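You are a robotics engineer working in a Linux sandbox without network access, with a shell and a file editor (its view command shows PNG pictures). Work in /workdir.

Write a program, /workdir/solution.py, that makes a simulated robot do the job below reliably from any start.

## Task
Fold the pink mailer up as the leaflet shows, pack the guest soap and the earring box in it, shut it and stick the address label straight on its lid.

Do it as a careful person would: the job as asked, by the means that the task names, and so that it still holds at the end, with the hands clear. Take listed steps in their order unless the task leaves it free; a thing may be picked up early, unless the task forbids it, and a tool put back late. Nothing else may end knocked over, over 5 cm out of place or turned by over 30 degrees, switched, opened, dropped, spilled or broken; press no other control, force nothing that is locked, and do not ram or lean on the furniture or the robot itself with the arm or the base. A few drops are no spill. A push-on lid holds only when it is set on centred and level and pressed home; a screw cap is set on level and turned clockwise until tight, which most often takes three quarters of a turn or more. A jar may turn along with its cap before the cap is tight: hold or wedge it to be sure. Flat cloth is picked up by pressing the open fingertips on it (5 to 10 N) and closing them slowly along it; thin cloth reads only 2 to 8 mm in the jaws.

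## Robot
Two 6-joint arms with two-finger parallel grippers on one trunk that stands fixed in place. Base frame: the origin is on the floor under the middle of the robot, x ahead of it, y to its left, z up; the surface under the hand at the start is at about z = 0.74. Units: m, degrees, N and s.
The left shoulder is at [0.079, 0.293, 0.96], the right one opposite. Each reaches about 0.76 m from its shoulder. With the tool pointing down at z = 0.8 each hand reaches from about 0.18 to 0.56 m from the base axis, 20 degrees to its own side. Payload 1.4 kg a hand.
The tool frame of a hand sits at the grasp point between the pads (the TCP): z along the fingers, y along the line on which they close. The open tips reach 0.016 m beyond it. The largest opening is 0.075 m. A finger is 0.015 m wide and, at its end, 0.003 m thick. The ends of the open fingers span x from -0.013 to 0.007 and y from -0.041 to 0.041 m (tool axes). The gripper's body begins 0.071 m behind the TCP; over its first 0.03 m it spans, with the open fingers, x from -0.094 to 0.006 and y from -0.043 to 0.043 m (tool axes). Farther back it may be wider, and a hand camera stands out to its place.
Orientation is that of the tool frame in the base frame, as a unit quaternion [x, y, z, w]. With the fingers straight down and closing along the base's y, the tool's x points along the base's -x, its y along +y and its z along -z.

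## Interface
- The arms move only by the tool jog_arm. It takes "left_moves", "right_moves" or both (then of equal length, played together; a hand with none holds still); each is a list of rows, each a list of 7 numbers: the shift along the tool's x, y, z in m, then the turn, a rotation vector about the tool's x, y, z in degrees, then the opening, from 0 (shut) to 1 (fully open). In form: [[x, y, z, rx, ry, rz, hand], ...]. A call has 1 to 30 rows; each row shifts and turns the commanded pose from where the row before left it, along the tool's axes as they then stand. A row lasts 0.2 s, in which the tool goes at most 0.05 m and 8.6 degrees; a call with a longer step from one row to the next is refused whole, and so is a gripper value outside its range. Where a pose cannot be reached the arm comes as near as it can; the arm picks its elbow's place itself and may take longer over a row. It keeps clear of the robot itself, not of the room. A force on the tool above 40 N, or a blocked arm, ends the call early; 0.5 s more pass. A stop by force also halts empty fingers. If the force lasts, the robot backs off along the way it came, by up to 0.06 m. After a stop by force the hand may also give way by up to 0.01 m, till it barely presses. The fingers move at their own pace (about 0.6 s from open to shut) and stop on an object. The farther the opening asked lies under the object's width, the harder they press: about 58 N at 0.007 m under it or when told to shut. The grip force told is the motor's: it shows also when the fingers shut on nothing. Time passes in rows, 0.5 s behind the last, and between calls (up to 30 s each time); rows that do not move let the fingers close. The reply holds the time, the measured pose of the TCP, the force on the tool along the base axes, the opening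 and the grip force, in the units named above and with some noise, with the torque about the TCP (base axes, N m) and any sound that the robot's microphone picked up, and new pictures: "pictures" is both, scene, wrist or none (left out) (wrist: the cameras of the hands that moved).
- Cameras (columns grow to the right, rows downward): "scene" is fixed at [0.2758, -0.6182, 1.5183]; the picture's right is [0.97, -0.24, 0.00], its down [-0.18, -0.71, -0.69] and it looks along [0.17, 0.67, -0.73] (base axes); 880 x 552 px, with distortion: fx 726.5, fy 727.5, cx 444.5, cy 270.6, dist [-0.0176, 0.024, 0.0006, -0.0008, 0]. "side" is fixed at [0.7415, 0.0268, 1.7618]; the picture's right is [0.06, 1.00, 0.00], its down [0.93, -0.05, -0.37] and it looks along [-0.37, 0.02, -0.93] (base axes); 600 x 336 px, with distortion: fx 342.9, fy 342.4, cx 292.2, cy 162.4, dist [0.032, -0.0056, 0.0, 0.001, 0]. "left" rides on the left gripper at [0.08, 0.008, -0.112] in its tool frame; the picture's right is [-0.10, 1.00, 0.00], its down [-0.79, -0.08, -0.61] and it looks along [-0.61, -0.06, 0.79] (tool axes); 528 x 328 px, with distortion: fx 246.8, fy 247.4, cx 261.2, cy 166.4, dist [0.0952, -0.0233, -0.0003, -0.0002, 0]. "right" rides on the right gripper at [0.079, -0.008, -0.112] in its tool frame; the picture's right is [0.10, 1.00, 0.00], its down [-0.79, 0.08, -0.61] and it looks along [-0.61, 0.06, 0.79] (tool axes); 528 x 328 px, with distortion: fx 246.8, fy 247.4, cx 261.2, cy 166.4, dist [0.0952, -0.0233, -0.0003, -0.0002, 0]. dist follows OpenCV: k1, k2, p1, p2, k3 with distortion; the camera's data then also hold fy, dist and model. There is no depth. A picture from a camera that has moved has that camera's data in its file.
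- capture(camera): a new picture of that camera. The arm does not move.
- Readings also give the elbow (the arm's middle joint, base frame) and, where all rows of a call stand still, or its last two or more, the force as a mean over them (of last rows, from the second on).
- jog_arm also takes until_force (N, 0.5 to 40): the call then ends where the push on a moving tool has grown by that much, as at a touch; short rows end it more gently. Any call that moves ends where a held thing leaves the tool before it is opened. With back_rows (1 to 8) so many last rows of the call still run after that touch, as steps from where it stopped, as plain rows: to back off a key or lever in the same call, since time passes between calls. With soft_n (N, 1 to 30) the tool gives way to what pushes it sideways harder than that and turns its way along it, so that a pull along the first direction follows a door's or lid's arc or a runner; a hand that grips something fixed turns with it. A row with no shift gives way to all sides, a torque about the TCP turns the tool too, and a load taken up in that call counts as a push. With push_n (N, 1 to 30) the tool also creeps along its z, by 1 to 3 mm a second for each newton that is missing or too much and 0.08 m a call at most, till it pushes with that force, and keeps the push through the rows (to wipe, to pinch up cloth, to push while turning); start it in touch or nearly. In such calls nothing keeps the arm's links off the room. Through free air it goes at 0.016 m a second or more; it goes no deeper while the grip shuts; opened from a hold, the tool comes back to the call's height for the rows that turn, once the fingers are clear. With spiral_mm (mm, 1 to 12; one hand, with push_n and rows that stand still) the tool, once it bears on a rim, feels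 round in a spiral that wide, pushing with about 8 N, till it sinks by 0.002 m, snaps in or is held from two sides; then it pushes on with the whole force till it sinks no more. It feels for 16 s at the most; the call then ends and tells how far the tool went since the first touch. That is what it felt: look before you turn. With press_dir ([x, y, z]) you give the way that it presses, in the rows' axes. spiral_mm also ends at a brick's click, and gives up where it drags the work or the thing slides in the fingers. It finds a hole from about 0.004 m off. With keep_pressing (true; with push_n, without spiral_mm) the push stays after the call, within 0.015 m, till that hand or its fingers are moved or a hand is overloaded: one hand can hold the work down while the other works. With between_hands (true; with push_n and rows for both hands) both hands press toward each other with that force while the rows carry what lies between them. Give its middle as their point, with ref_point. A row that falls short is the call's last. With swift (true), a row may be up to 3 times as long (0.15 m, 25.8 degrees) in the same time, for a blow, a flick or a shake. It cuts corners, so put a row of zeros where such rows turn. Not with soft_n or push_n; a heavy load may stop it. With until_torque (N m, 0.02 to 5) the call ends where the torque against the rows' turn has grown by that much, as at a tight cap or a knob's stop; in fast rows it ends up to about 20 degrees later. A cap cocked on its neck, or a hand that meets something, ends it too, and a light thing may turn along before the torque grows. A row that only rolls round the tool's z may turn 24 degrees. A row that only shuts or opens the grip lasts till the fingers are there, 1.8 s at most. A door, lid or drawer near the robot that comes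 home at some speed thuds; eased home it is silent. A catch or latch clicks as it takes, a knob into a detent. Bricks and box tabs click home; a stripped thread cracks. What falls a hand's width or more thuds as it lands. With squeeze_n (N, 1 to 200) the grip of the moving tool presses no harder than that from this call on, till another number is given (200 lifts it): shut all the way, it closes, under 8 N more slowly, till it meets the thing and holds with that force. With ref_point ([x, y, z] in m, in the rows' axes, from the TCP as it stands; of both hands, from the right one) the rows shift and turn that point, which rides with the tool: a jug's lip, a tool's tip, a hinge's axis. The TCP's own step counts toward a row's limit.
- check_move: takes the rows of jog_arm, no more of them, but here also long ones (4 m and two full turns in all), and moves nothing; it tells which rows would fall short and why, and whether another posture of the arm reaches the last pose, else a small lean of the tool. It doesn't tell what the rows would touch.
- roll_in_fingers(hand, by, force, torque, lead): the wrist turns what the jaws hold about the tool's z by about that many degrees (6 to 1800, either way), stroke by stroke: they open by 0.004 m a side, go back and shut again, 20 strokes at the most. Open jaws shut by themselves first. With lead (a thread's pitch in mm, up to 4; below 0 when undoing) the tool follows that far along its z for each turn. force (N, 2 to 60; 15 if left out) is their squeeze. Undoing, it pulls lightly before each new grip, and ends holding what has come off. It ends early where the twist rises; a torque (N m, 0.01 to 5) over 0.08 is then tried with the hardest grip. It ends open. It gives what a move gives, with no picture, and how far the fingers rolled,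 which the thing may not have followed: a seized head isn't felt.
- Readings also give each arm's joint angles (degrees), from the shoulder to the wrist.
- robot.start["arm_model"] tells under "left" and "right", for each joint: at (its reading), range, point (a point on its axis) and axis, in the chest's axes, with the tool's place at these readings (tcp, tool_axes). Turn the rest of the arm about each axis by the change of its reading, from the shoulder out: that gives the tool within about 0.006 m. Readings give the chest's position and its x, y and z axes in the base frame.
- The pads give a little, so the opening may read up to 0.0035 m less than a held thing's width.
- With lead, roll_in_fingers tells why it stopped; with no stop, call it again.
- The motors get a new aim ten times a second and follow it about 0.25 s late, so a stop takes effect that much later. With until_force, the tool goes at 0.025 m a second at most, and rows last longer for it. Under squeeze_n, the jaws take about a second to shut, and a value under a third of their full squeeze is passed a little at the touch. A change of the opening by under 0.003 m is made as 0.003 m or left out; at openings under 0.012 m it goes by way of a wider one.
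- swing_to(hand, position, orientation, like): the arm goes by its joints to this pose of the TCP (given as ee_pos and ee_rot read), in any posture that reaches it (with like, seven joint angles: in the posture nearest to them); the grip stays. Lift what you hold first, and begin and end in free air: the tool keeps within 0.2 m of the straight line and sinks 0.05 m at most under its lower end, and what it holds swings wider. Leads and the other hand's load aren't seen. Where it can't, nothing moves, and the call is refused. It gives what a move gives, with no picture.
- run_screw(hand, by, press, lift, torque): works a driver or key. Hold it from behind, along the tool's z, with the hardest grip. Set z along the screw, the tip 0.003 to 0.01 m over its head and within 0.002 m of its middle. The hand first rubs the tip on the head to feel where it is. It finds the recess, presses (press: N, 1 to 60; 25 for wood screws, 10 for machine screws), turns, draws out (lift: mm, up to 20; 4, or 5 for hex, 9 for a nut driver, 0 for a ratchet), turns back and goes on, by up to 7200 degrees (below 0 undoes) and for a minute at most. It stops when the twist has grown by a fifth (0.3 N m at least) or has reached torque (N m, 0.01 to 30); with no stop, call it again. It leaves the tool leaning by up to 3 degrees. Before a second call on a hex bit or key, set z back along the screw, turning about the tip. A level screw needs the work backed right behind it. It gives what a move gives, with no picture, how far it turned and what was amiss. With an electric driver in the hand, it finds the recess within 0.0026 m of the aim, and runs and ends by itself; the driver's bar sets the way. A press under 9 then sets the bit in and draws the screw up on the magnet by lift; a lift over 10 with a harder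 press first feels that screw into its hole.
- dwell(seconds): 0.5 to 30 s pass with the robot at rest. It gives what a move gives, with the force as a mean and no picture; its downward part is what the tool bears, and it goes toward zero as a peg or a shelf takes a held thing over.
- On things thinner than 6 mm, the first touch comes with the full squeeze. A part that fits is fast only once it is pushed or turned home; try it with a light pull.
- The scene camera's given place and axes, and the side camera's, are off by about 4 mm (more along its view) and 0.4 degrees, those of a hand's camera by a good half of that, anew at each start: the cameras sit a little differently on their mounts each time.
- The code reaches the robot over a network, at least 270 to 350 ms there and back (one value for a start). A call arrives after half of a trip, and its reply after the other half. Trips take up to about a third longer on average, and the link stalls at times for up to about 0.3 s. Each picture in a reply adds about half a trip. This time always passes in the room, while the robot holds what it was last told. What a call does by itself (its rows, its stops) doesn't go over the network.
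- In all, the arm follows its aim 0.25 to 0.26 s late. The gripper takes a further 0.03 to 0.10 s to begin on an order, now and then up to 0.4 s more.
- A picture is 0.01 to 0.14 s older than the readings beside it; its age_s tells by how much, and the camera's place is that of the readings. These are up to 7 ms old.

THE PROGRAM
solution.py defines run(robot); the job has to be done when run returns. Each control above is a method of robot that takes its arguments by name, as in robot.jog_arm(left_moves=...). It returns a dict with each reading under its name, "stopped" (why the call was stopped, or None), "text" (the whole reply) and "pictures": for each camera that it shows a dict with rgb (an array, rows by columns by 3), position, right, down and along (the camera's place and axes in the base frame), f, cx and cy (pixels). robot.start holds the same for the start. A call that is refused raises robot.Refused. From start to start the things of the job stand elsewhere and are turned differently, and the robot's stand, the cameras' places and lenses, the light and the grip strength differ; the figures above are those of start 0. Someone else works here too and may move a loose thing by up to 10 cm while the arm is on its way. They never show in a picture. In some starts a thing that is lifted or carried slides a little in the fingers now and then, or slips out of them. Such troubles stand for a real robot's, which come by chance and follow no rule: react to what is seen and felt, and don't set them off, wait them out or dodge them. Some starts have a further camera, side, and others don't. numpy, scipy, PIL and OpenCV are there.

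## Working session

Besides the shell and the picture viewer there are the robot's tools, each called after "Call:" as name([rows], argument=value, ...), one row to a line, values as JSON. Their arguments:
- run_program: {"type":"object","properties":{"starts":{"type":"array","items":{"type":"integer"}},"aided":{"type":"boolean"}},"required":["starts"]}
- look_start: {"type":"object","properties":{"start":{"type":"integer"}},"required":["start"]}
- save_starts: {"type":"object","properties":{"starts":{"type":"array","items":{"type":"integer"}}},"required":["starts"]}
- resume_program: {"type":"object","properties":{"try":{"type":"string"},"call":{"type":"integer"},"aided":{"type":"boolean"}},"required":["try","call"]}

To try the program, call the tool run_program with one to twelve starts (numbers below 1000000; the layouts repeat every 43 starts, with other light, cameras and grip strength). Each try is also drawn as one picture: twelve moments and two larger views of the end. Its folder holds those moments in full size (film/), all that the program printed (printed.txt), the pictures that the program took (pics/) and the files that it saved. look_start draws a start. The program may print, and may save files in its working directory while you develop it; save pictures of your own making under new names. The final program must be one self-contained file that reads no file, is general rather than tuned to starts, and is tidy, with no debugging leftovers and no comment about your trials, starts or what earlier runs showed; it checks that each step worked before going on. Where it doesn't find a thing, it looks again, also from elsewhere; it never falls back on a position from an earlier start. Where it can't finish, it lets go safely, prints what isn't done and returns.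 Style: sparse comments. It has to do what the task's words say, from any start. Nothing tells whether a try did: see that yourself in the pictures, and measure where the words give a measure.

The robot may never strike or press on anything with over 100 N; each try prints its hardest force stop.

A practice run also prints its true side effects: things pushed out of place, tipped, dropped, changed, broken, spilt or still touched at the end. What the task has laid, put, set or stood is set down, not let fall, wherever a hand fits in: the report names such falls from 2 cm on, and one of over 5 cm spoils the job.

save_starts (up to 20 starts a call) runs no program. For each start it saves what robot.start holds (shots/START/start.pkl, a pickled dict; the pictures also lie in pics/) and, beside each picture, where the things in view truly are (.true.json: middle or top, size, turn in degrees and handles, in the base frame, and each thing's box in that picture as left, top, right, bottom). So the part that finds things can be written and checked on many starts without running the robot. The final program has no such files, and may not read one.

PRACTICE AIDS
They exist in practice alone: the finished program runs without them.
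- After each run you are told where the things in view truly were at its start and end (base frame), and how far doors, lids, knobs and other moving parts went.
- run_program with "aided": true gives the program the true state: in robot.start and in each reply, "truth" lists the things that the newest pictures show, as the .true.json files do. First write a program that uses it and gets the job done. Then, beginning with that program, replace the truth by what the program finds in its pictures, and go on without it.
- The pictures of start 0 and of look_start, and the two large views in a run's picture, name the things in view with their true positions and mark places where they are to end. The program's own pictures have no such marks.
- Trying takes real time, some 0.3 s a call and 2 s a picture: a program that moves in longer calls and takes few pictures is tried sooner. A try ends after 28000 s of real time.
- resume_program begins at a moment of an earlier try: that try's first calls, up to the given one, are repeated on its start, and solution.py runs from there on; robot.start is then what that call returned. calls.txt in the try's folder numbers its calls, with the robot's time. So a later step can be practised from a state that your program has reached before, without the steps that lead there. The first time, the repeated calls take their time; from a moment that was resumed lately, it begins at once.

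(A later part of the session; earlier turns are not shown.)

```bash
cd /workdir && cat dev/harness.py dev/first.py solution.py dev/show.py dev/lo.sh dev/local.py dev/common.py
```

```text
"dev only: logging proxy, offline stand-in, clearance model"
import sys,os,time,pickle,glob,traceback; sys.path.insert(0,'/workdir/dev')
from core import *
import common
np.set_printoptions(suppress=True,precision=1,linewidth=220)
AB={'front wall':'front','back wall':'back','lid':'lid','tuck flap':'tuck'}
for h in HANDS:
    for a,b in (('front ear','front ear'),('back ear','back ear'),('lid wing','wing'),('outer wall','wall'),('wall top','top'),('inner wall','inner')): AB[f'{h} {a}']=f'{h} {b}'
short=lambda n:(''.join(w[0] for w in n.split()).upper()+('g' if 'wing' in n else '')) if ' ' in n else n[0].upper()
def startno():
    m=re.search(r'start(\d+)',os.getcwd()); return int(m.group(1)) if m else 20
def truth_of(r):
    A={};M=None;O={}
    for t in r.get('truth') or []:
        n=t['name']
        if n=='pink mailer': M=t
        elif n.startswith('pink mailer ') and 'now' in t: A[AB.get(n[12:],n[12:])]=t['now']
        else: O[n]=t
    return M,A,O
def capsules(arm,q,gap):
    T,P,ax=arm.chain(q); C=[]; g=gap/2
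    t=lambda *p:at(T,p)
    for s in (1,-1):
        C+=[('tip',t(-1,s*(g+2),12),t(-8,s*(g+4),-12),4),('finger',t(-8,s*(g+5),-15),t(-15,s*(g+10),-62),13),('finger',t(-18,s*(g+4),-15),t(-62,s*(g+8),-66),10)]
        C+=[('body',t(-16,s*24,-93),t(-72,s*24,-93),24)]
    C+=[('cam',t(80,0,-112),t(88,0,-124),20),('stalk',t(0,0,-125),t(80,0,-122),8),('motor',t(-43,0,-115),P[5],33),('j5',P[5],P[4],36),('j4',P[4],P[3],38),('fore',P[3],P[2],36),('upper',P[2],P[1],40)]
    return C
def segd(a,b,c,d):
    s=np.linspace(0,1,12)[:,None]; P=a+(b-a)*s; e=d-c; u=np.clip((P-c)@e/(e@e+1e-9),0,1); return np.linalg.norm(P-c-u[:,None]*e,axis=1).min()
def clearance(arms,q,gap):
    L,R=[capsules(arms[h],q[h],gap[h]) for h in HANDS]
    A,B=[np.array([[c[1],c[2]] for c in C]) for C in (L,R)]; ra,rb=[np.array([c[3] for c in C]) for C in (L,R)]
    P=A[:,None,:1]+(A[:,None,1:]-A[:,None,:1])*np.linspace(0,1,12)[:,None]; c=B[None,:,:1]; e=B[None,:,1:]-c
    u=np.clip(((P-c)*e).sum(-1,keepdims=True)/((e*e).sum(-1,keepdims=True)+1e-9),0,1); D=np.linalg.norm(P-c-u*e,axis=-1).min(-1)-ra[:,None]-rb
    i,k=np.unravel_index(D.argmin(),D.shape); best=(round(D[i,k]),L[i][0],R[k][0])
    for C in (L,R):
        for n,a,b,r in C[:-1]:
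            for p in (a,b): best=min(best,(round(np.hypot(p[0]-80,max(abs(p[1])-150,0))-r) if p[0]>80 or abs(p[1])>150 else -1,n,'trunk'))
    return best
class Proxy:
    def __init__(s,robot,n0=0):
        s.rb=robot; s.start=robot.start; s.Refused=robot.Refused; s.n=n0; s.log=[]; s.f=open('log.txt','w'); s.job=None; s.t0=time.time(); s.M=None; s.A={}; s.last=robot.start; s.states={}
        s.log.append(dict(robot.start,n=n0,tag='start',M=None))
    def say(s,*a): print(*a,file=s.f,flush=True)
    def __getattr__(s,name):
        def call(**k):
            s.snap()
            r=getattr(s.rb,name)(**k); s.n+=1; s.note(name,r,k); return r
        return call
    def snap(s):
        j=s.job
        if j is not None:
            try: s.states[s.n]=pickle.dumps({k:v for k,v in j.__dict__.items() if k not in('robot','reply')})
            except Exception as e: pass
    def note(s,name,r,k):
        st=[f for f in traceback.extract_stack() if not f.filename.endswith('harness.py') and f.name not in('play','move','<module>','run','<lambda>','view','_run_code','_run_module_code','run_path','_run_module_as_main')]
        tag=f'{st[-1].name}:{st[-1].lineno}' if st else ''
        if 'left_ee_pos' in r: s.last=r
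        M,A,O=truth_of(r); s.A.update(A); j=s.job; out=[f"{s.n} {s.last['clock']:.0f}s {tag}"]; Mj=getattr(j,'M',None)
        if j is not None and Mj is not None and name!='capture':
            keep=j.reply; j.reply=s.last
            for h in HANDS:
                if h+'_moves' in k or name!='jog_arm':
                    out.append(f"{h[0]}{at(inv(Mj)@j.tool(h),TIP)} F{np.round(Mj[:3,:3].T@np.array(s.last[h+'_contact_force'])).astype(int)} w{j.width(h):.1f}")
            j.reply=keep
        if M is not None and Mj is not None:
            d=inv(Mj)@flat_pose(1000*M['centre'][0],1000*M['centre'][1],M['yaw']); out.append(f"M({d[0,3]:.0f},{d[1,3]:.0f},{yaw_of(d):.0f}"+(f",t{M['tilt']})" if M['tilt'] else ')'))
        out.append(' '.join(f"{short(n)}={v:.0f}" for n,v in sorted(A.items()) if abs(v)>0.7))
        if r.get('stopped'): out.append('STOP '+r['stopped'][11:75])
        for key,v in r.items():
            if 'reach' in key or 'sound' in key or 'hits' in key or 'microphone' in key: out.append(f'!! {key[:22]}: {str(v)[:150]}')
        s.say(*out); s.log.append(dict({**s.last,'pictures':{}},**r,n=s.n,tag=tag,M=Mj,wall=time.time()-s.t0,kw=k,A=dict(s.A)))
    def close(s):
        s.snap(); s.say('wall',round(time.time()-s.t0)); pickle.dump(s.log,open('log.pkl','wb')); pickle.dump(s.states,open('states.pkl','wb'))
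def runjob(robot,cls,script,resume=None):
    p=Proxy(robot,resume[1] if resume else 0)
    if resume:
        j=cls.__new__(cls); j.__dict__.update(pickle.loads(pickle.load(open(f'/workdir/runs/{resume[0]}/states.pkl','rb'))[resume[1]])); j.robot=p; j.reply=robot.start
        if 'left_ee_pos' not in j.reply: j.reply=p.last=[e for e in pickle.load(open(f'/workdir/runs/{resume[0]}/log.pkl','rb')) if e['n']==resume[1]][0]
    else: j=cls(p)
    p.job=j
    if isinstance(robot,Fake): cls.sight=lambda *a,**k:None
    try: script(j)
    except Exception:
        p.say(traceback.format_exc()[-900:])
        if isinstance(robot,Fake): traceback.print_exc()
    p.close()
class Fake:
    "arms follow the rows exactly; reports reach and arm-arm clearance"
    class Refused(Exception): pass
    def __init__(s,start,resume=None):
        st,T=common.load(start); s.start=dict(st); s.pics=st['pictures']; rig=Rig(s); s.arms=rig.arms; s.T=dict(rig.aim); s.n=0
        if resume:
            s.start=dict([e for e in pickle.load(open(f'/workdir/runs/{resume[0]}/log.pkl','rb')) if e['n']==resume[1]][0]); s.n=resume[1]
            S=pickle.loads(pickle.load(open(f'/workdir/runs/{resume[0]}/states.pkl','rb'))[resume[1]]); s.T=dict(S['aim']); s.arms=S['arms']
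        s.r={k:v for k,v in s.start.items() if k.startswith(HANDS) and 'reach' not in k}; s.r.update(clock=0,pictures={},stopped=None); s.trace=[]
    def jog_arm(s,**k):
        r=dict(s.r); s.n+=1; n=max(len(k.get(h+'_moves',[])) for h in HANDS); q={h:np.array(r[h+'_joint angles'])[Arm.JOINTS] for h in HANDS}; worst=(999,); assert 0<n<=30
        for i in range(n):
            for h in HANDS:
                if h+'_moves' not in k: continue
                row=np.array(k[h+'_moves'][i]); assert np.linalg.norm(row[:3])<=0.05 and (np.linalg.norm(row[3:6])<=8.6),row
                s.T[h]=s.T[h]@nudge(row[:6]*[1000,1000,1000,1,1,1]); r[h+'_width']=row[6]*0.075
                try: q[h]=s.arms[h].joints_for(s.T[h],q[h],-0.3) if not s.arms[h].error.any() else s.arms[h].solve(s.T[h],q[h])
                except Unreachable: print('SHORT',s.n,i,h,q[h])
            gap={h:r[h+'_width']*1000 for h in HANDS}; worst=min(worst,clearance(s.arms,q,gap)+(i,)); s.trace.append((s.n,dict(q),gap))
        if worst[0]<60: print('call',s.n,'clearance',worst)
        for h in HANDS: r[h+'_joint angles']=np.insert(q[h],2,0); r[h+'_ee_pos']=s.T[h][:3,3]/1000; r[h+'_ee_rot']=Rotation.from_matrix(s.T[h][:3,:3]).as_quat()
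        r['clock']+=0.2*n+0.9; s.r=r; return r
    def capture(s,camera): return {'pictures':{camera:s.pics.get(camera,s.pics['scene'])}}
    def dwell(s,seconds): return s.r
    def swing_to(s,**k): return s.r
def true_M(j):
    M,_,_=truth_of(j.reply)
    return None if M is None else flat_pose(1000*M['centre'][0],1000*M['centre'][1],M['yaw'])
class Aided:
    "locate() from the truth, shifted as the calibration saw it"
    def lock(j):
        T=true_M(j); j.bias=np.eye(4) if T is None else j.M@inv(T)
    def locate(j,*a,**k):
        if true_M(j) is not None: j.M=j.bias@true_M(j)
    def lifted(j,name):
        A=j.robot.A; return sum(A.get(n,0) for n in ([name] if 'inner' not in name else [name[:-5]+x for x in('inner','top','wall')]))>12
from core import *
def attempt(j,f,*a,**k):
    try: f(*a,**k); return True
    except Trouble as e: j.robot.say('TROUBLE',f.__name__,a,e); j.clear()
def first_half(j):
    A=lambda n:j.robot.A.get(n,0)
    def until(test,f,*a,n=2):
        for _ in range(n):
            if not test(): attempt(j,f,*a)
    attempt(j,j.bring,flat_pose(405,-25,-90))
    until(lambda:A('front')>55,j.fold_front,'left')
    j.angles['front']=A('front')
    for h in HANDS: until(lambda:A(h+' back ear')>70,j.fold_back_ear,h)
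    if A('front')>55:
        for h in HANDS: until(lambda:A(h+' front ear')>70,j.fold_front_ear,h)
    for h in HANDS[::-1]: until(lambda:A(h+' top')>9,j.lift_side,h)
    if A('right back ear')>60:
        j.raise_back('right'); j.locate(); j.roll_side('left'); j.robot.dwell(seconds=1)
import sys; sys.path.insert(0,'/workdir/dev')
from harness import *
from job import *
from first import *
RES=None
class J(Aided,Job): pass
def script(j):
    j.find_blank(); j.calibrate(); j.lock()
    first_half(j)
def run(robot): runjob(robot,J,script,RES)
"show.py RUN [regex]: log lines with only the angles that changed"
import sys,glob,re
for d in sorted(glob.glob(f'/workdir/runs/{sys.argv[1]}*')):
    print('==',d.split('/')[-1]); last={}
    for l in open(d+'/log.txt'):
        l=l.rstrip(); now=dict(re.findall(r' ([A-Za-z]{1,3})=(-?\d+)',l))
        if re.match(r'\d+ \d+s',l):
            ch=' '.join(f'{k}={now.get(k,0)}' for k in sorted({*now,*last}) if abs(int(now.get(k,0))-int(last.get(k,0)))>1)
            l=re.sub(r' [A-Za-z]{1,3}=-?\d+','',l); l=re.sub(r'(-?\d+\.\d?)(?=[ \]])',lambda m:str(round(float(m.group(1)))),l); l=re.sub(r'\[ +','[',re.sub(' +',' ',l))+' '+ch
            if len(sys.argv)<3 or re.search(sys.argv[2],l) or 'STOP' in l or '!!' in l: print(l[:230]); last={**{k:last.get(k,0) for k in last},**{k:now.get(k,0) for k in {*now,*last} if f'{k}=' in ch}}
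        else: print(l[:230])
python3 $1 > /tmp/o.txt 2>&1; cp /tmp/o.txt /workdir/runs/zz/log.txt; python3 /workdir/dev/show.py zz "${2:-.}" | sed -E 's/([lr])\.f[01]>/\1>/g; s/([lr]>[A-Za-z]+) (([lr]>[A-Za-z]+ )*)\1 /\1 \2/g; s/([lr]>[A-Za-z]+) (([lr]>[A-Za-z]+ )*)\1 /\1 \2/g; s/!! hits://'
"run job scripts in the stand-in; perception is replaced by the truth plus noise"
import sys; sys.path.insert(0,'/workdir/dev')
from harness import *
from sim import Sim
from job import *
os.makedirs('/tmp/dry',exist_ok=True); os.chdir('/tmp/dry')
Sim.clearance=staticmethod(clearance)
class Local(Job):
    lifted=Aided.lifted
    noise=0
    def locate(j,*a,**k):
        s=j.robot.rb; M=s.mailer(); n=s.rng.normal(size=3)*j.noise*[1,1,.4]; j.M=flat_pose(M[0,3]+n[0],M[1,3]+n[1],yaw_of(M)+n[2])
def make(x=390,y=0,yaw=-90,quiet=False,noise=0,**kw):
    kw.setdefault('things',{'guest soap':flat_pose(420,330,20),'earring box':flat_pose(330,350,50)})
    s=Sim(20,M=flat_pose(x,y,yaw),**kw); p=Proxy(s); j=Local(p); p.job=j; j.noise=noise; j.locate(); p.snap=lambda:None
    if not quiet: p.f=sys.stdout; s.film=[]
    return s,j
def angles(s): return {short(n):round(v) for n,v in s.angles().items() if abs(v)>1.5}
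import json,glob,pickle,os,math
import numpy as np, cv2
def load(i):
    s=pickle.load(open(f'/workdir/shots/{i}/start.pkl','rb'))
    T={}
    for f in glob.glob(f'/workdir/shots/{i}/pics/*.true.json'):
        for t in json.load(open(f))['things']: T[t['name']]=t
    return s,T
def project(c,P):
    P=np.asarray(P,float)
    d=P-np.asarray(c['position'])
    z=d@np.asarray(c['along']); x=d@np.asarray(c['right'])/z; y=d@np.asarray(c['down'])/z
    k1,k2,p1,p2,k3=c['dist']
    r2=x*x+y*y; g=1+k1*r2+k2*r2*r2+k3*r2**3
    xd=x*g+2*p1*x*y+p2*(r2+2*x*x); yd=y*g+p1*(r2+2*y*y)+2*p2*x*y
    bad=(z<0.02)|(r2>2.2)
    u=np.where(bad,-1e4,c['f']*xd+c['cx']); v=np.where(bad,-1e4,c['fy']*yd+c['cy'])
    return np.stack([u,v],-1)
def rectify(c,o,ex,ey,w,h,res):
    u,v=np.meshgrid(np.arange(w),np.arange(h))
    P=np.asarray(o)+res*((u-w/2)[...,None]*np.asarray(ex)+(v-h/2)[...,None]*np.asarray(ey))
    m=project(c,P).astype(np.float32)
    return cv2.remap(np.ascontiguousarray(c['rgb']),m[...,0],m[...,1],cv2.INTER_CUBIC)
def save(n,im): cv2.imwrite(n,im[...,::-1])
```

```bash
cd /workdir && cat dev/sim.py; cat dev/job_old.py | sed -n 1,155p
```

```text
"dev only: rough local stand-in (own MuJoCo model) for trying motions quickly"
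import sys; sys.path.insert(0,'/workdir/dev')
from core import *
import mujoco, common, copy
LONG={'front':'front wall','back':'back wall','lid':'lid','tuck':'tuck flap'}
for h in HANDS:
    for a,b in (('front ear','front ear'),('back ear','back ear'),('lid wing','wing'),('outer wall','wall'),('wall top','top'),('inner wall','inner')): LONG[f'{h} {b}']=f'{h} {a}'
S=lambda v:' '.join(f'{x:.7g}' for x in np.ravel(v))
quat=lambda R:Rotation.from_matrix(R).as_quat()[[3,0,1,2]]
KPM=0.0065; SAT=float(__import__('os').environ.get('SAT',12))
K=vec(270,400,300,17,14,9); PHI=vec(.05,.2,.1,.6,.6,.7)
def prism(shape,z0,z1): return np.array([(x,y,z) for x,y in shape for z in (z0,z1)])/1000
class Sim:
    class Refused(Exception): pass
    links=0
    def trace(s,names,calls):
        for n in names: print(n,' '.join(f'{np.degrees(q[s.hq[s.names.index(n)]]):.0f}' for c,t,q in s.frames if c in calls))
    clearance=staticmethod(lambda *a:(999,))
    def __init__(s,start=20,M=None,seed=0,err=0.0,keep=0.55,mu=1.3,mucard=0.35,tc=0.006,errors=None,things=None,angles=None,impratio=10,noslip=0,low=0,spin=0.01,pics=False):
        st,TR=common.load(start); s.rng=rng=np.random.default_rng(seed); s.st=st; s.keep=keep; s.pics=pics
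        class R: start=st
        rig=Rig(R); s.arms=rig.arms; s.aim=dict(rig.aim); s.q={h:s.arms[h].solve(s.aim[h],rig.joints(h)) for h in HANDS}
        s.err=errors or {h:rng.normal(size=6)*err*vec(.4,.3,.3,1,1,1) for h in HANDS}
        t=TR['pink mailer']; M=flat_pose(1000*t['centre'][0],1000*t['centre'][1],t['yaw']) if M is None else M
        A=[];W=[];ACT=[]
        def mesh(n,V): A.append(f'<mesh name="{n}" vertex="{S(V)}"/>'); return f'type="mesh" mesh="{n}"'
        def panel(name,origin):
            par,pt,ax,shape=PANELS[name]; o=np.zeros(2) if par is None else np.array(pt,float); sh=np.array(shape,float)
            area=cv2.contourArea(sh.astype(np.float32))*1e-6; n=name.replace(' ','_')
            if par is None: x=f'<body name="base" pos="{S(at(M,(0,0,1.5))/1000)}" quat="{S(quat(M[:3,:3]))}"><freejoint/>'
            else:
                d=(sh-o)@np.cross(Z,ax)[:2]; L=np.ptp(sh[abs(d)<.01]@ax[:2]); k=KPM*L*(0.5 if 'inner' in name or 'top' in name else 1)
                x=f'<body name="{n}" pos="{S(np.r_[o-origin,0]/1000)}"><joint name="{n}" axis="{S(ax)}" range="{low} 172" stiffness="{k}" damping="{k*0.01}" armature="2e-5" solreflimit="0.004 1"/>'
            x+=f'<geom name="{n}" {mesh(n,prism(sh-o,-1.5,1.5))} mass="{area*0.45}" friction="{mucard}" rgba=".9 .6 .7 1" contype="1" conaffinity="7"/>'
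            return x+''.join(panel(c,o) for c in PANELS if PANELS[c][0]==name)+'</body>'
        W.append(panel('base',np.zeros(2)))
        s.things=things or {n:flat_pose(1000*TR[n]['centre'][0],1000*TR[n]['centre'][1],TR[n]['yaw']) for n in ('guest soap','earring box')}
        for n,size,m,c in (('guest soap',(35,22.5,9),.06,'.9 .8 .3 1'),('earring box',(25,25,9),.02,'.2 .6 .6 1')):
            T=s.things[n]; W.append(f'<body name="{n}" pos="{S(at(T,(0,0,9))/1000)}" quat="{S(quat(T[:3,:3]))}"><freejoint/><geom name="{n}" type="box" size="{S(vec(*size)/1000)}" mass="{m}" friction="0.5" rgba="{c}" contype="1" conaffinity="7"/></body>')
        for h in HANDS:
            arm=s.arms[h]; x='';last=np.zeros(3); P=arm.points
            for i in range(6):
                x+=f'<body gravcomp="1" pos="{S((P[i]-last)/1000)}"><joint name="{h}{i}" axis="{S(arm.axes[i])}" ref="{arm.home[i]}" armature="{(.2,.2,.1,.01,.005,.003)[i]}" damping="{K[i]*0.08}" frictionloss="{K[i]*np.radians(PHI[i])}" solreffriction="0.004 1" solimpfriction="0.99 0.999 0.001"/><inertial pos="0 0 0" mass="{(.5,1,1,.6,.4,.3)[i]}" diaginertia=".001 .001 .001"/>'; last=P[i]
                if 1<=i<5: x+=f'<geom name="{h} link{i}" type="capsule" fromto="0 0 0 {S((P[i+1]-P[i])/1000)}" size="0.036" class="arm" group="1"/>'
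                ACT.append(f'<position joint="{h}{i}" kp="{K[i]}"/>')
            x+=f'<body name="{h}" gravcomp="1" pos="{S((arm.tool[:3,3]-last)/1000)}" quat="{S(quat(arm.tool[:3,:3]))}"><inertial pos="-.04 0 -.1" mass=".5" diaginertia=".001 .001 .001"/>'
            x+=f'<geom name="{h} palm" type="box" pos="-.044 0 -.086" size=".05 .043 .015" class="arm"/><geom name="{h} motor" type="cylinder" pos="-.043 0 -.134" size=".033 .033" class="arm"/><geom name="{h} cam" type="box" pos=".088 0 -.126" size=".014 .02 .012" class="arm"/><geom name="{h} stalk" type="capsule" fromto="0 0 -.125 .075 0 -.128" size=".007" class="arm"/>'
            for k,sg in enumerate((1,-1)):
                x+=f'<body gravcomp="1"><joint name="{h}f{k}" type="slide" axis="0 {sg} 0" range="0 0.0375" armature="0.3" damping="100"/><inertial pos="0 0 -.03" mass=".05" diaginertia="1e-4 1e-4 1e-4"/>'
                for m,secs in enumerate((((16,-6,5.5,3),(11,-10,7,3.4),(0,-18,7,4.6),(-10,-24.5,7.5,6.4)),((-10,-24.5,7.5,6.4),(-71,-65,8,28)))):
                    V=[(xx,sg*y,z) for z,a,b,t in secs for xx in (a,b) for y in (0,t)]
                    x+=f'<geom name="{h} finger{k}{m}" {mesh(f"{h}{k}{m}",np.array(V)/1000)} class="arm"/>'
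                x+='</body>'; ACT.append(f'<position joint="{h}f{k}" kp="16000" forcerange="-58 58"/>')
            W.append(x+'</body>'*7)
        EQ=''.join(f'<joint joint1="{h}f0" joint2="{h}f1" solref="0.004 1"/>' for h in HANDS)
        xml=f'''<mujoco><option timestep="0.001" integrator="implicitfast" cone="elliptic" impratio="{impratio}" noslip_iterations="{noslip}"><flag multiccd="enable"/></option>
<default><geom solref="{tc} 1" solimp="0.95 0.99 0.001"/><default class="arm"><geom contype="2" conaffinity="0" condim="4" friction="{mu} {spin}" rgba=".25 .25 .28 1" mass="0"/></default></default>
<asset>{''.join(A)}</asset><worldbody><geom name="table" type="plane" pos="0 0 .74" size="2 2 1" friction="0.35" contype="4" conaffinity="3" rgba=".8 .65 .4 1"/>{''.join(W)}</worldbody><equality>{EQ}</equality><actuator>{''.join(ACT)}</actuator></mujoco>'''
        s.m=m=mujoco.MjModel.from_xml_string(xml); s.d=d=mujoco.MjData(m)
        s.names=[n for n in PANELS if n!='base']; s.hq=np.array([m.joint(n.replace(' ','_')).qposadr[0] for n in s.names]); s.hj=np.array([m.joint(n.replace(' ','_')).id for n in s.names]); s.rest=np.zeros(len(s.names))
        s.jq={h:np.array([m.joint(f'{h}{i}').qposadr[0] for i in range(6)]) for h in HANDS}; s.fq={h:m.joint(h+'f0').qposadr[0] for h in HANDS}
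        s.lag={h:[] for h in HANDS}; s.gap={h:75. for h in HANDS}; s.gaim=dict(s.gap); s.squeeze={h:58 for h in HANDS}; s.latched=set(); s.sounds=[]; s.frames=[]; s.film=None; s.hits={}; s.peak=0
        for h in HANDS: d.qpos[s.jq[h]]=np.radians(s.q[h]+s.err[h]); d.qpos[s.fq[h]:s.fq[h]+2]=.0375
        for n,a in (angles or {}).items(): i=s.names.index(n); s.rest[i]=a; d.qpos[s.hq[i]]=np.radians(a)
        s.advance(0.3,s.q,s.q); s.start={**st,**s.reply()}; s.start['pictures']={}
    def advance(s,dur,q0,q1):
        m,d=s.m,s.d; n=int(round(dur/0.01))
        for i in range(n):
            for k,h in enumerate(HANDS):
                s.lag[h].append(q0[h]+(q1[h]-q0[h])*(i+1)/n); s.lag[h]=s.lag[h][-12:]; d.ctrl[8*k:8*k+6]=np.radians(s.lag[h][0]+s.err[h]); s.gap[h]+=np.clip(s.gaim[h]-s.gap[h],-1.25,1.25); d.ctrl[8*k+6:8*k+8]=(s.gap[h]-(3 if s.gaim[h]==0 else 0))/2000
            a=np.degrees(d.qpos[s.hq]); m.qpos_spring[s.hq]=np.radians(a-SAT*np.tanh((a-s.rest)/SAT)); mujoco.mj_step(m,d,10); a=np.degrees(d.qpos[s.hq])
            free=np.array([n.split()[0] not in s.latched or n.split()[-1] not in('wall','top','inner') for n in s.names]) if s.latched else True
            s.rest=np.where(free,np.minimum(np.maximum(s.rest,np.where(a>9,s.keep*(a-9),-99)),a+9),s.rest)
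            if i%5==0:
                for h in HANDS:
                    I=[s.names.index(f'{h} {x}') for x in('wall','top','inner')]
                    if h not in s.latched and a[I[0]]>80 and a[I].sum()>255:
                        x=at(panel_poses(dict(zip(s.names,a)))[h+' inner'],(SIDE[h]*221,0,1.5))
                        if abs(x[0])>85 and x[2]<6: s.latched.add(h); s.rest[I]=90; m.jnt_stiffness[s.hj[I]]*=60; m.dof_damping[m.jnt_dofadr[s.hj[I]]]*=10; s.sounds.append('click')
                for c in d.contact[:d.ncon] if s.film is not None else ():
                    a,b=sorted((m.geom(c.geom1).name,m.geom(c.geom2).name),key=lambda n:' ' not in n or not n.startswith(HANDS))
                    if a.startswith(HANDS) and ' ' in a: s.hits[(a.rstrip('01') if 'link' in a else a[:-1] if 'finger' in a else a,b)]=1
        if s.film is not None: s.frames.append((len(s.film),d.time,d.qpos.copy()))
    def force(s,h):
        m,d=s.m,s.d; F=np.zeros(3); f=np.zeros(6)
        for i,c in enumerate(d.contact[:d.ncon]):
            for g,sg in ((c.geom1,-1),(c.geom2,1)):
                if m.geom(g).name.startswith(h+' '): mujoco.mj_contactForce(m,d,i,f); F+=sg*c.frame.reshape(3,3).T@f[:3]
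        return F
    def body(s,n): b=s.d.body(n); return pose(b.xpos*1000,b.xmat.reshape(3,3))
    def mailer(s): return s.body('base')@pose((0,0,-1.5))
    def angles(s): return dict(zip(s.names,np.degrees(s.d.qpos[s.hq])))
    def reply(s,stopped=None):
        r=dict(clock=s.d.time,stopped=stopped,pictures={},text='')
        for h in HANDS:
            q=np.degrees(s.d.qpos[s.jq[h]])-s.err[h]; T=s.arms[h].forward(q)
            r.update({h+'_ee_pos':T[:3,3]/1000,h+'_ee_rot':Rotation.from_matrix(T[:3,:3]).as_quat(),h+'_joint angles':np.insert(q,2,0),h+'_contact_force':s.force(h),h+'_moment':np.zeros(3),h+'_width':2*s.d.qpos[s.fq[h]]})
        info=lambda n,T:dict(name=n,centre=T[:3,3]/1000,yaw=yaw_of(T),tilt=int(np.degrees(np.arccos(min(1,T[2,2])))))
        r['truth']=[info('pink mailer',s.body('base'))]+[info(n,s.body(n)) for n in s.things]+[dict(name='pink mailer '+LONG[n],now=a) for n,a in s.angles().items()]
        if s.sounds: r['sound']=' '.join(s.sounds); s.sounds=[]
        if s.hits: r['hits']=' '.join(sorted(f"{a[0]}.{a.split()[1].replace('finger','f')}>{''.join(w[0] for w in b.split('_')).upper() if '_' in b else b[:5]}" for a,b in s.hits)); s.hits={}
        return r
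    def jog_arm(s,left_moves=None,right_moves=None,pictures='none',squeeze_n=None):
        rows={h:v for h,v in zip(HANDS,(left_moves,right_moves)) if v}; n=len(next(iter(rows.values()))); assert 0<n<=30
        if s.film is not None: s.film.append(n)
        for h in rows:
            if squeeze_n: k=8*HANDS.index(h); s.m.actuator_forcerange[k+6:k+8]=vec(-1,1)*min(squeeze_n,58)
        s.advance(0.2,s.q,s.q); short=None; near=(999,)
        for i in range(n):
            q=dict(s.q)
            for h,v in rows.items():
                row=np.array(v[i]); assert np.linalg.norm(row[:3])<=0.05 and np.linalg.norm(row[3:6])<=8.6,row
                s.aim[h]=s.aim[h]@nudge(row[:6]*[1000,1000,1000,1,1,1]); s.gaim[h]=row[6]*75
                try: q[h]=s.arms[h].joints_for(s.aim[h],q[h],-0.3)
                except Unreachable: short=f'{h} row {i+1}'
            s.advance(0.2,s.q,q); s.q=q; near=min(near,s.clearance(s.arms,q,s.gap)+(i,)); s.peak=max(s.peak,*(np.linalg.norm(s.force(h)) for h in rows))
        s.advance(0.45,s.q,s.q); r=s.reply(); s.advance(0.2,s.q,s.q)
        if short: r['out of reach']=short
        if s.peak>38: r['hits']=r.get('hits','')+f' FORCE {s.peak:.0f}'
        if near[0]<32: r['hits']=r.get('hits','')+f' NEAR {near}'
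        s.peak=0
        return r
    def swing_to(s,**k): return s.reply()
    def dwell(s,seconds): s.advance(seconds,s.q,s.q); return s.reply()
    def save(s): return copy.deepcopy({k:getattr(s,k) for k in('aim','q','rest','gap','gaim','latched')}),s.d.qpos.copy(),s.m.jnt_stiffness.copy(),s.m.dof_damping.copy()
    def load(s,x): s.lag={h:[] for h in HANDS}; s.__dict__.update(copy.deepcopy(x[0])); s.d.qpos[:]=x[1]; s.d.qvel[:]=0; s.m.jnt_stiffness[:]=x[2]; s.m.dof_damping[:]=x[3]; s.advance(0.05,s.q,s.q)
    def rays(s,eye,V):
        n=len(V); g=np.zeros(n,np.int32); t=np.zeros(n); N=np.zeros(3*n)
        mujoco.mj_multiRay(s.m,s.d,eye/1000,V.ravel(),np.array([1,s.links,0,0,0,0],np.uint8),1,-1,g,t,N,n,10.); N=N.reshape(-1,3)
        return g,t,s.m.geom_rgba[g,:3]*(0.62+0.38*N@unit((-.3,.45,.8)))[:,None]*(g>=0)[:,None]
    def shot(s,M,target,frm,span=260,w=300,hh=225,dist=900):
        eye=at(M,np.array(target)+dist*unit(frm)); z=unit(at(M,target)-eye); x=unit(np.cross(z,Z)); y=np.cross(z,x)
        u,v=np.meshgrid(np.arange(w)-w/2,np.arange(hh)-hh/2); V=z+(u[...,None]*x+v[...,None]*y)*span/w/dist
        g,t,c=s.rays(eye,V.reshape(-1,3)); im=(c.reshape(hh,w,3)*255).astype(np.uint8); g=g.reshape(hh,w)
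        im[:-1,:-1][(g[:-1,:-1]!=g[1:,:-1])|(g[:-1,:-1]!=g[:-1,1:])]//=2
        return im
    def sheet(s,M,calls,target,frm,count=15,span=260,name='out/a.png'):
        F=[f for f in s.frames if f[0] in calls]; F=[F[i] for i in sorted(set(np.linspace(0,len(F)-1,count).round().astype(int)))]; keep=s.d.qpos.copy(); ims=[]
        for c,t,q in F:
            s.d.qpos[:]=q; mujoco.mj_kinematics(s.m,s.d); im=s.shot(M,target,frm,span); cv2.putText(im,f'{c} {t:.1f}',(4,14),0,.45,(255,255,0),1); ims.append(im)
        s.d.qpos[:]=keep; mujoco.mj_forward(s.m,s.d); W=5 if len(ims)>12 else 4; ims+=[ims[0]*0]*(-len(ims)%W)
        common.save('/workdir/'+name,np.vstack([np.hstack(ims[i:i+W]) for i in range(0,len(ims),W)]))
from core import *


def flat_rim(angles):
    T = panel_poses(angles)
    return OUTLINE[[T[name][2, 2] > 0.9999 for name in OWNER]]


class Section:
    """Hand postures in the upright plane across a crease: u runs inward from the crease, z up from the table."""

    def __init__(self, origin, inward, body, side_tilt):
        self.origin, self.inward = vec(*origin, 0), inward
        self.upright = facing(leaning((body, side_tilt)), body)
        self.sense = np.sign(self.upright[:, 1] @ inward)
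        self.corner = 5.0 if side_tilt > 8 else -1.0

    def tip(self, gap, finger):
        return vec(self.corner, self.sense * finger * gap / 2, 16)

    def pose(self, M, u, z, tilt, gap, finger):
        R = rot(np.cross(self.inward, Z) * tilt) @ self.upright
        return placed(M, self.origin + u * self.inward + z * Z, R, self.tip(gap, finger))


OUTER, INNER = -1, 1


def polar(angle, radius):
    return -radius * cos(angle), CARD / 2 + radius * sin(angle)


class Job(Rig):
    def __init__(self, robot):
        super().__init__(robot)
        self.calibration = Calibration(self.arms)
        self.angles = {}
        self.M = None

    def find_blank(self):
        view = self.view("scene")
        grid = table_grid((430, 0), 400, 8, CARD)
        _, M = match_blank(card_evidence(view, grid), grid, range(0, 360, 6))
        T, _, _ = view.fit(inv(view.T) @ M, OUTLINE, (12, 7, 4, 3), [30] * 3 + [2] * 3)
        M = view.T @ T
        ray = M[:3, 3] - view.T[:3, 3]
        self.M = flat_pose(*(M[:3, 3] + ray * (TABLE - M[2, 3]) / ray[2] / 2)[:2], yaw_of(M))
        self.calibration.new_place(self.M, (7, 7, 0.6))

    def sight(self, hand, rough=False):
        """Adds a hand's picture of the flat parts of the blank to the calibration."""
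        view = self.view(hand)
        given = view.T
        if self.width(hand) > OPEN - 1:
            self.calibration.add_fingers(hand, view, self.reading(hand))
        view.T, M, rim = self.camera(hand, view), self.M, flat_rim(self.angles)
        if rough:
            grid = table_grid(M[:2, 3], 330, 5, CARD)
            _, M = match_blank(card_evidence(view, grid), grid, yaw_of(M) + np.arange(-12, 13, 3))
        reaches = (22, 14, 8, 5, 3, 3) if rough else (12, 7, 4, 3)
        T, info, good = view.fit(inv(view.T) @ M, rim, reaches, [25] * 3 + [5] * 3)
        self.robot.say('  sight', hand, good.sum(), offset(inv(self.M) @ view.T @ T))
        if good.sum() > 40:
            self.calibration.add(hand, self.joints(hand), given, T, info)

    def calibrate(self):
        for k, (p, lean, body) in enumerate((
                ((170, -40, 170), [], (-0.8, 0.6)),
                ((175, 40, 110), [(-X, 15)], (-1, -0.4)),
                ((120, -110, 110), [(-X, 30)], (0, 1)),
                ((175, -20, 100), [(Y, 30)], (-1, 0.1)))):
            paths = {}
            for h, s in SIDE.items():
                flip = vec(s, 1, 1)
                R = facing(leaning(*lean) * flip, vec(*body, 0) * flip)
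                paths[h] = self.travel(h, [self.eased(h, placed(flat_pose(*self.M[:2, 3], -90), p * flip, R))], TABLE + 100)
            self.play(paths, rest=1, pictures="wrist")
            for h in HANDS:
                self.sight(h, rough=k == 0)
            self.M = self.calibration.solve()
        self.robot.say('  cal', *[f'{a.error} {offset(a.mount)}' for a in self.arms.values()], np.array(self.calibration.misfit), self.M[:3, 3])

    def locate(self):
        pass

    def trace(self, hand, section, finger, keys, step=10.0, turn=7.5):
        """Rows and openings through the keys (u, z, tilt, gap[, downward force]), the first being the present one."""
        keys = np.array([(*key, 0)[:5] for key in keys], float)
        path, gaps = [], []
        for a, b in zip(keys, keys[1:]):
            count = max(1, int(np.ceil(max(np.linalg.norm((b - a)[:2]) / step, abs(b - a)[2] / turn,
                                           abs(b - a)[3] / 2 / step) - 1e-6)))
            for i in range(count):
                *key, force = a + (b - a) * (i + 1) / count
                T = self.command(hand, section.pose(self.M, *key, finger), -Z * force, section.tip(key[3], finger))
                rows = self.line(hand, [T], 45, 8.4, path[-1] if path else None)
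                path, gaps = path + rows, gaps + [key[3]] * len(rows)
        return path, gaps

    def follow(self, hand, section, finger, keys, step=10.0, **options):
        path, gaps = self.trace(hand, section, finger, keys, step)
        return self.play({hand: path}, {hand: [self.gap[hand]] + gaps}, **options)

    def pinch_up(self, hand, section, length, roll=40, squeeze=6, force=11):
        """One fingertip pins the card beyond the crease, the other takes the flap by its edge and lifts it."""
        u = min(OPEN - length - 7, 14)
        gap = length + u + 7
        self.play({hand: self.travel(hand, [section.pose(self.M, u, 14, 2, gap, INNER)], TABLE + 90)}, {hand: gap})
        T = section.pose(self.M, u, CARD, 2, gap, INNER)
        self.play({hand: self.line(hand, [self.command(hand, T, -Z * f, section.tip(0, 0)) for f in (0, force)], 7)})
        self.play({}, {hand: 0}, rest=3, squeeze_n=squeeze)
        gap = self.width(hand)
        u, z = (at(inv(self.M) @ self.tool(hand), section.tip(gap, INNER)) - section.origin) @ np.c_[section.inward, Z]
        path, _ = self.trace(hand, section, INNER, [(u, z, 2, gap, force), (u, z, -roll, gap, force)], turn=6)
        self.play({hand: path}, pictures="wrist")
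        path, _ = self.trace(hand, section, INNER, [(u, z, -roll, gap), (u, z + 1, -roll, gap), (u, z + 40, -roll, gap)], 20)
        self.play({hand: path}, {hand: OPEN}, squeeze_n=200)

    def pin(self, hand, p, force=8, tilt=30):
        s = SIDE[hand]
        T = self.eased(hand, placed(self.M, (*p, 5), facing(leaning((-s * X, tilt), (Y, 12)), -s * X)))
        path = self.travel(hand, [pose(Z * 10) @ T], TABLE + 90, 25)
        return path + self.line(hand, [self.command(hand, T, -Z * f) for f in (0, force)], 6, start=path[-1])

    def overfold(self, hand, section, length, pin, tilt=38, gap=30.0):
        other = OTHER[hand]
        start = (-length - 9, 4, tilt, gap)
        paths = {hand: self.travel(hand, [section.pose(self.M, *start, OUTER)], TABLE + 80, 20), other: self.pin(other, pin)}
        self.play(paths, {hand: gap, other: 0}, pictures="wrist")
        r = 0.68 * length
        arc = [(-length + 4, 4), polar(20, length - 7), polar(45, r + 3)] + [polar(a, r) for a in range(60, 166, 15)]
        self.follow(hand, section, OUTER, [start] + [(*p, tilt, gap) for p in arc] + [(r, 2 * CARD, tilt, gap, 4)], 11, pictures="wrist")
        back = [polar(a, r) for a in range(165, 70, -15)] + [polar(70, length + 20)]
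        self.follow(hand, section, OUTER, [(r, 2 * CARD, tilt, gap)] + [(*p, tilt, gap) for p in back], 16, pictures="wrist")

    def away(self, hand):
        s = SIDE[hand]
        T = placed(flat_pose(*self.M[:2, 3], -90), (s * 230, -50, 150), facing(-Z, vec(-s, 1, 0)))
        return self.travel(hand, [self.eased(hand, T)], TABLE + 110)

    def fold_back_ear(self, hand, **kw):
        s = SIDE[hand]
        section = Section((s * 90, 76), -s * X, Y, 20)
        self.play({OTHER[hand]: self.away(OTHER[hand])})
        self.pinch_up(hand, section, 49, **kw)
        self.locate()
        self.overfold(hand, section, 49, (-s * 130, 20))

    def fold_front(self, hand, **kw):
        s = SIDE[hand]
        section = Section((s * 35, -51.5), Y, -s * X, 25)
        self.play({OTHER[hand]: self.away(OTHER[hand])})
        self.pinch_up(hand, section, 60.5, **kw)
        self.locate()
        self.overfold(hand, section, 60.5, (-s * 135, 20))
```

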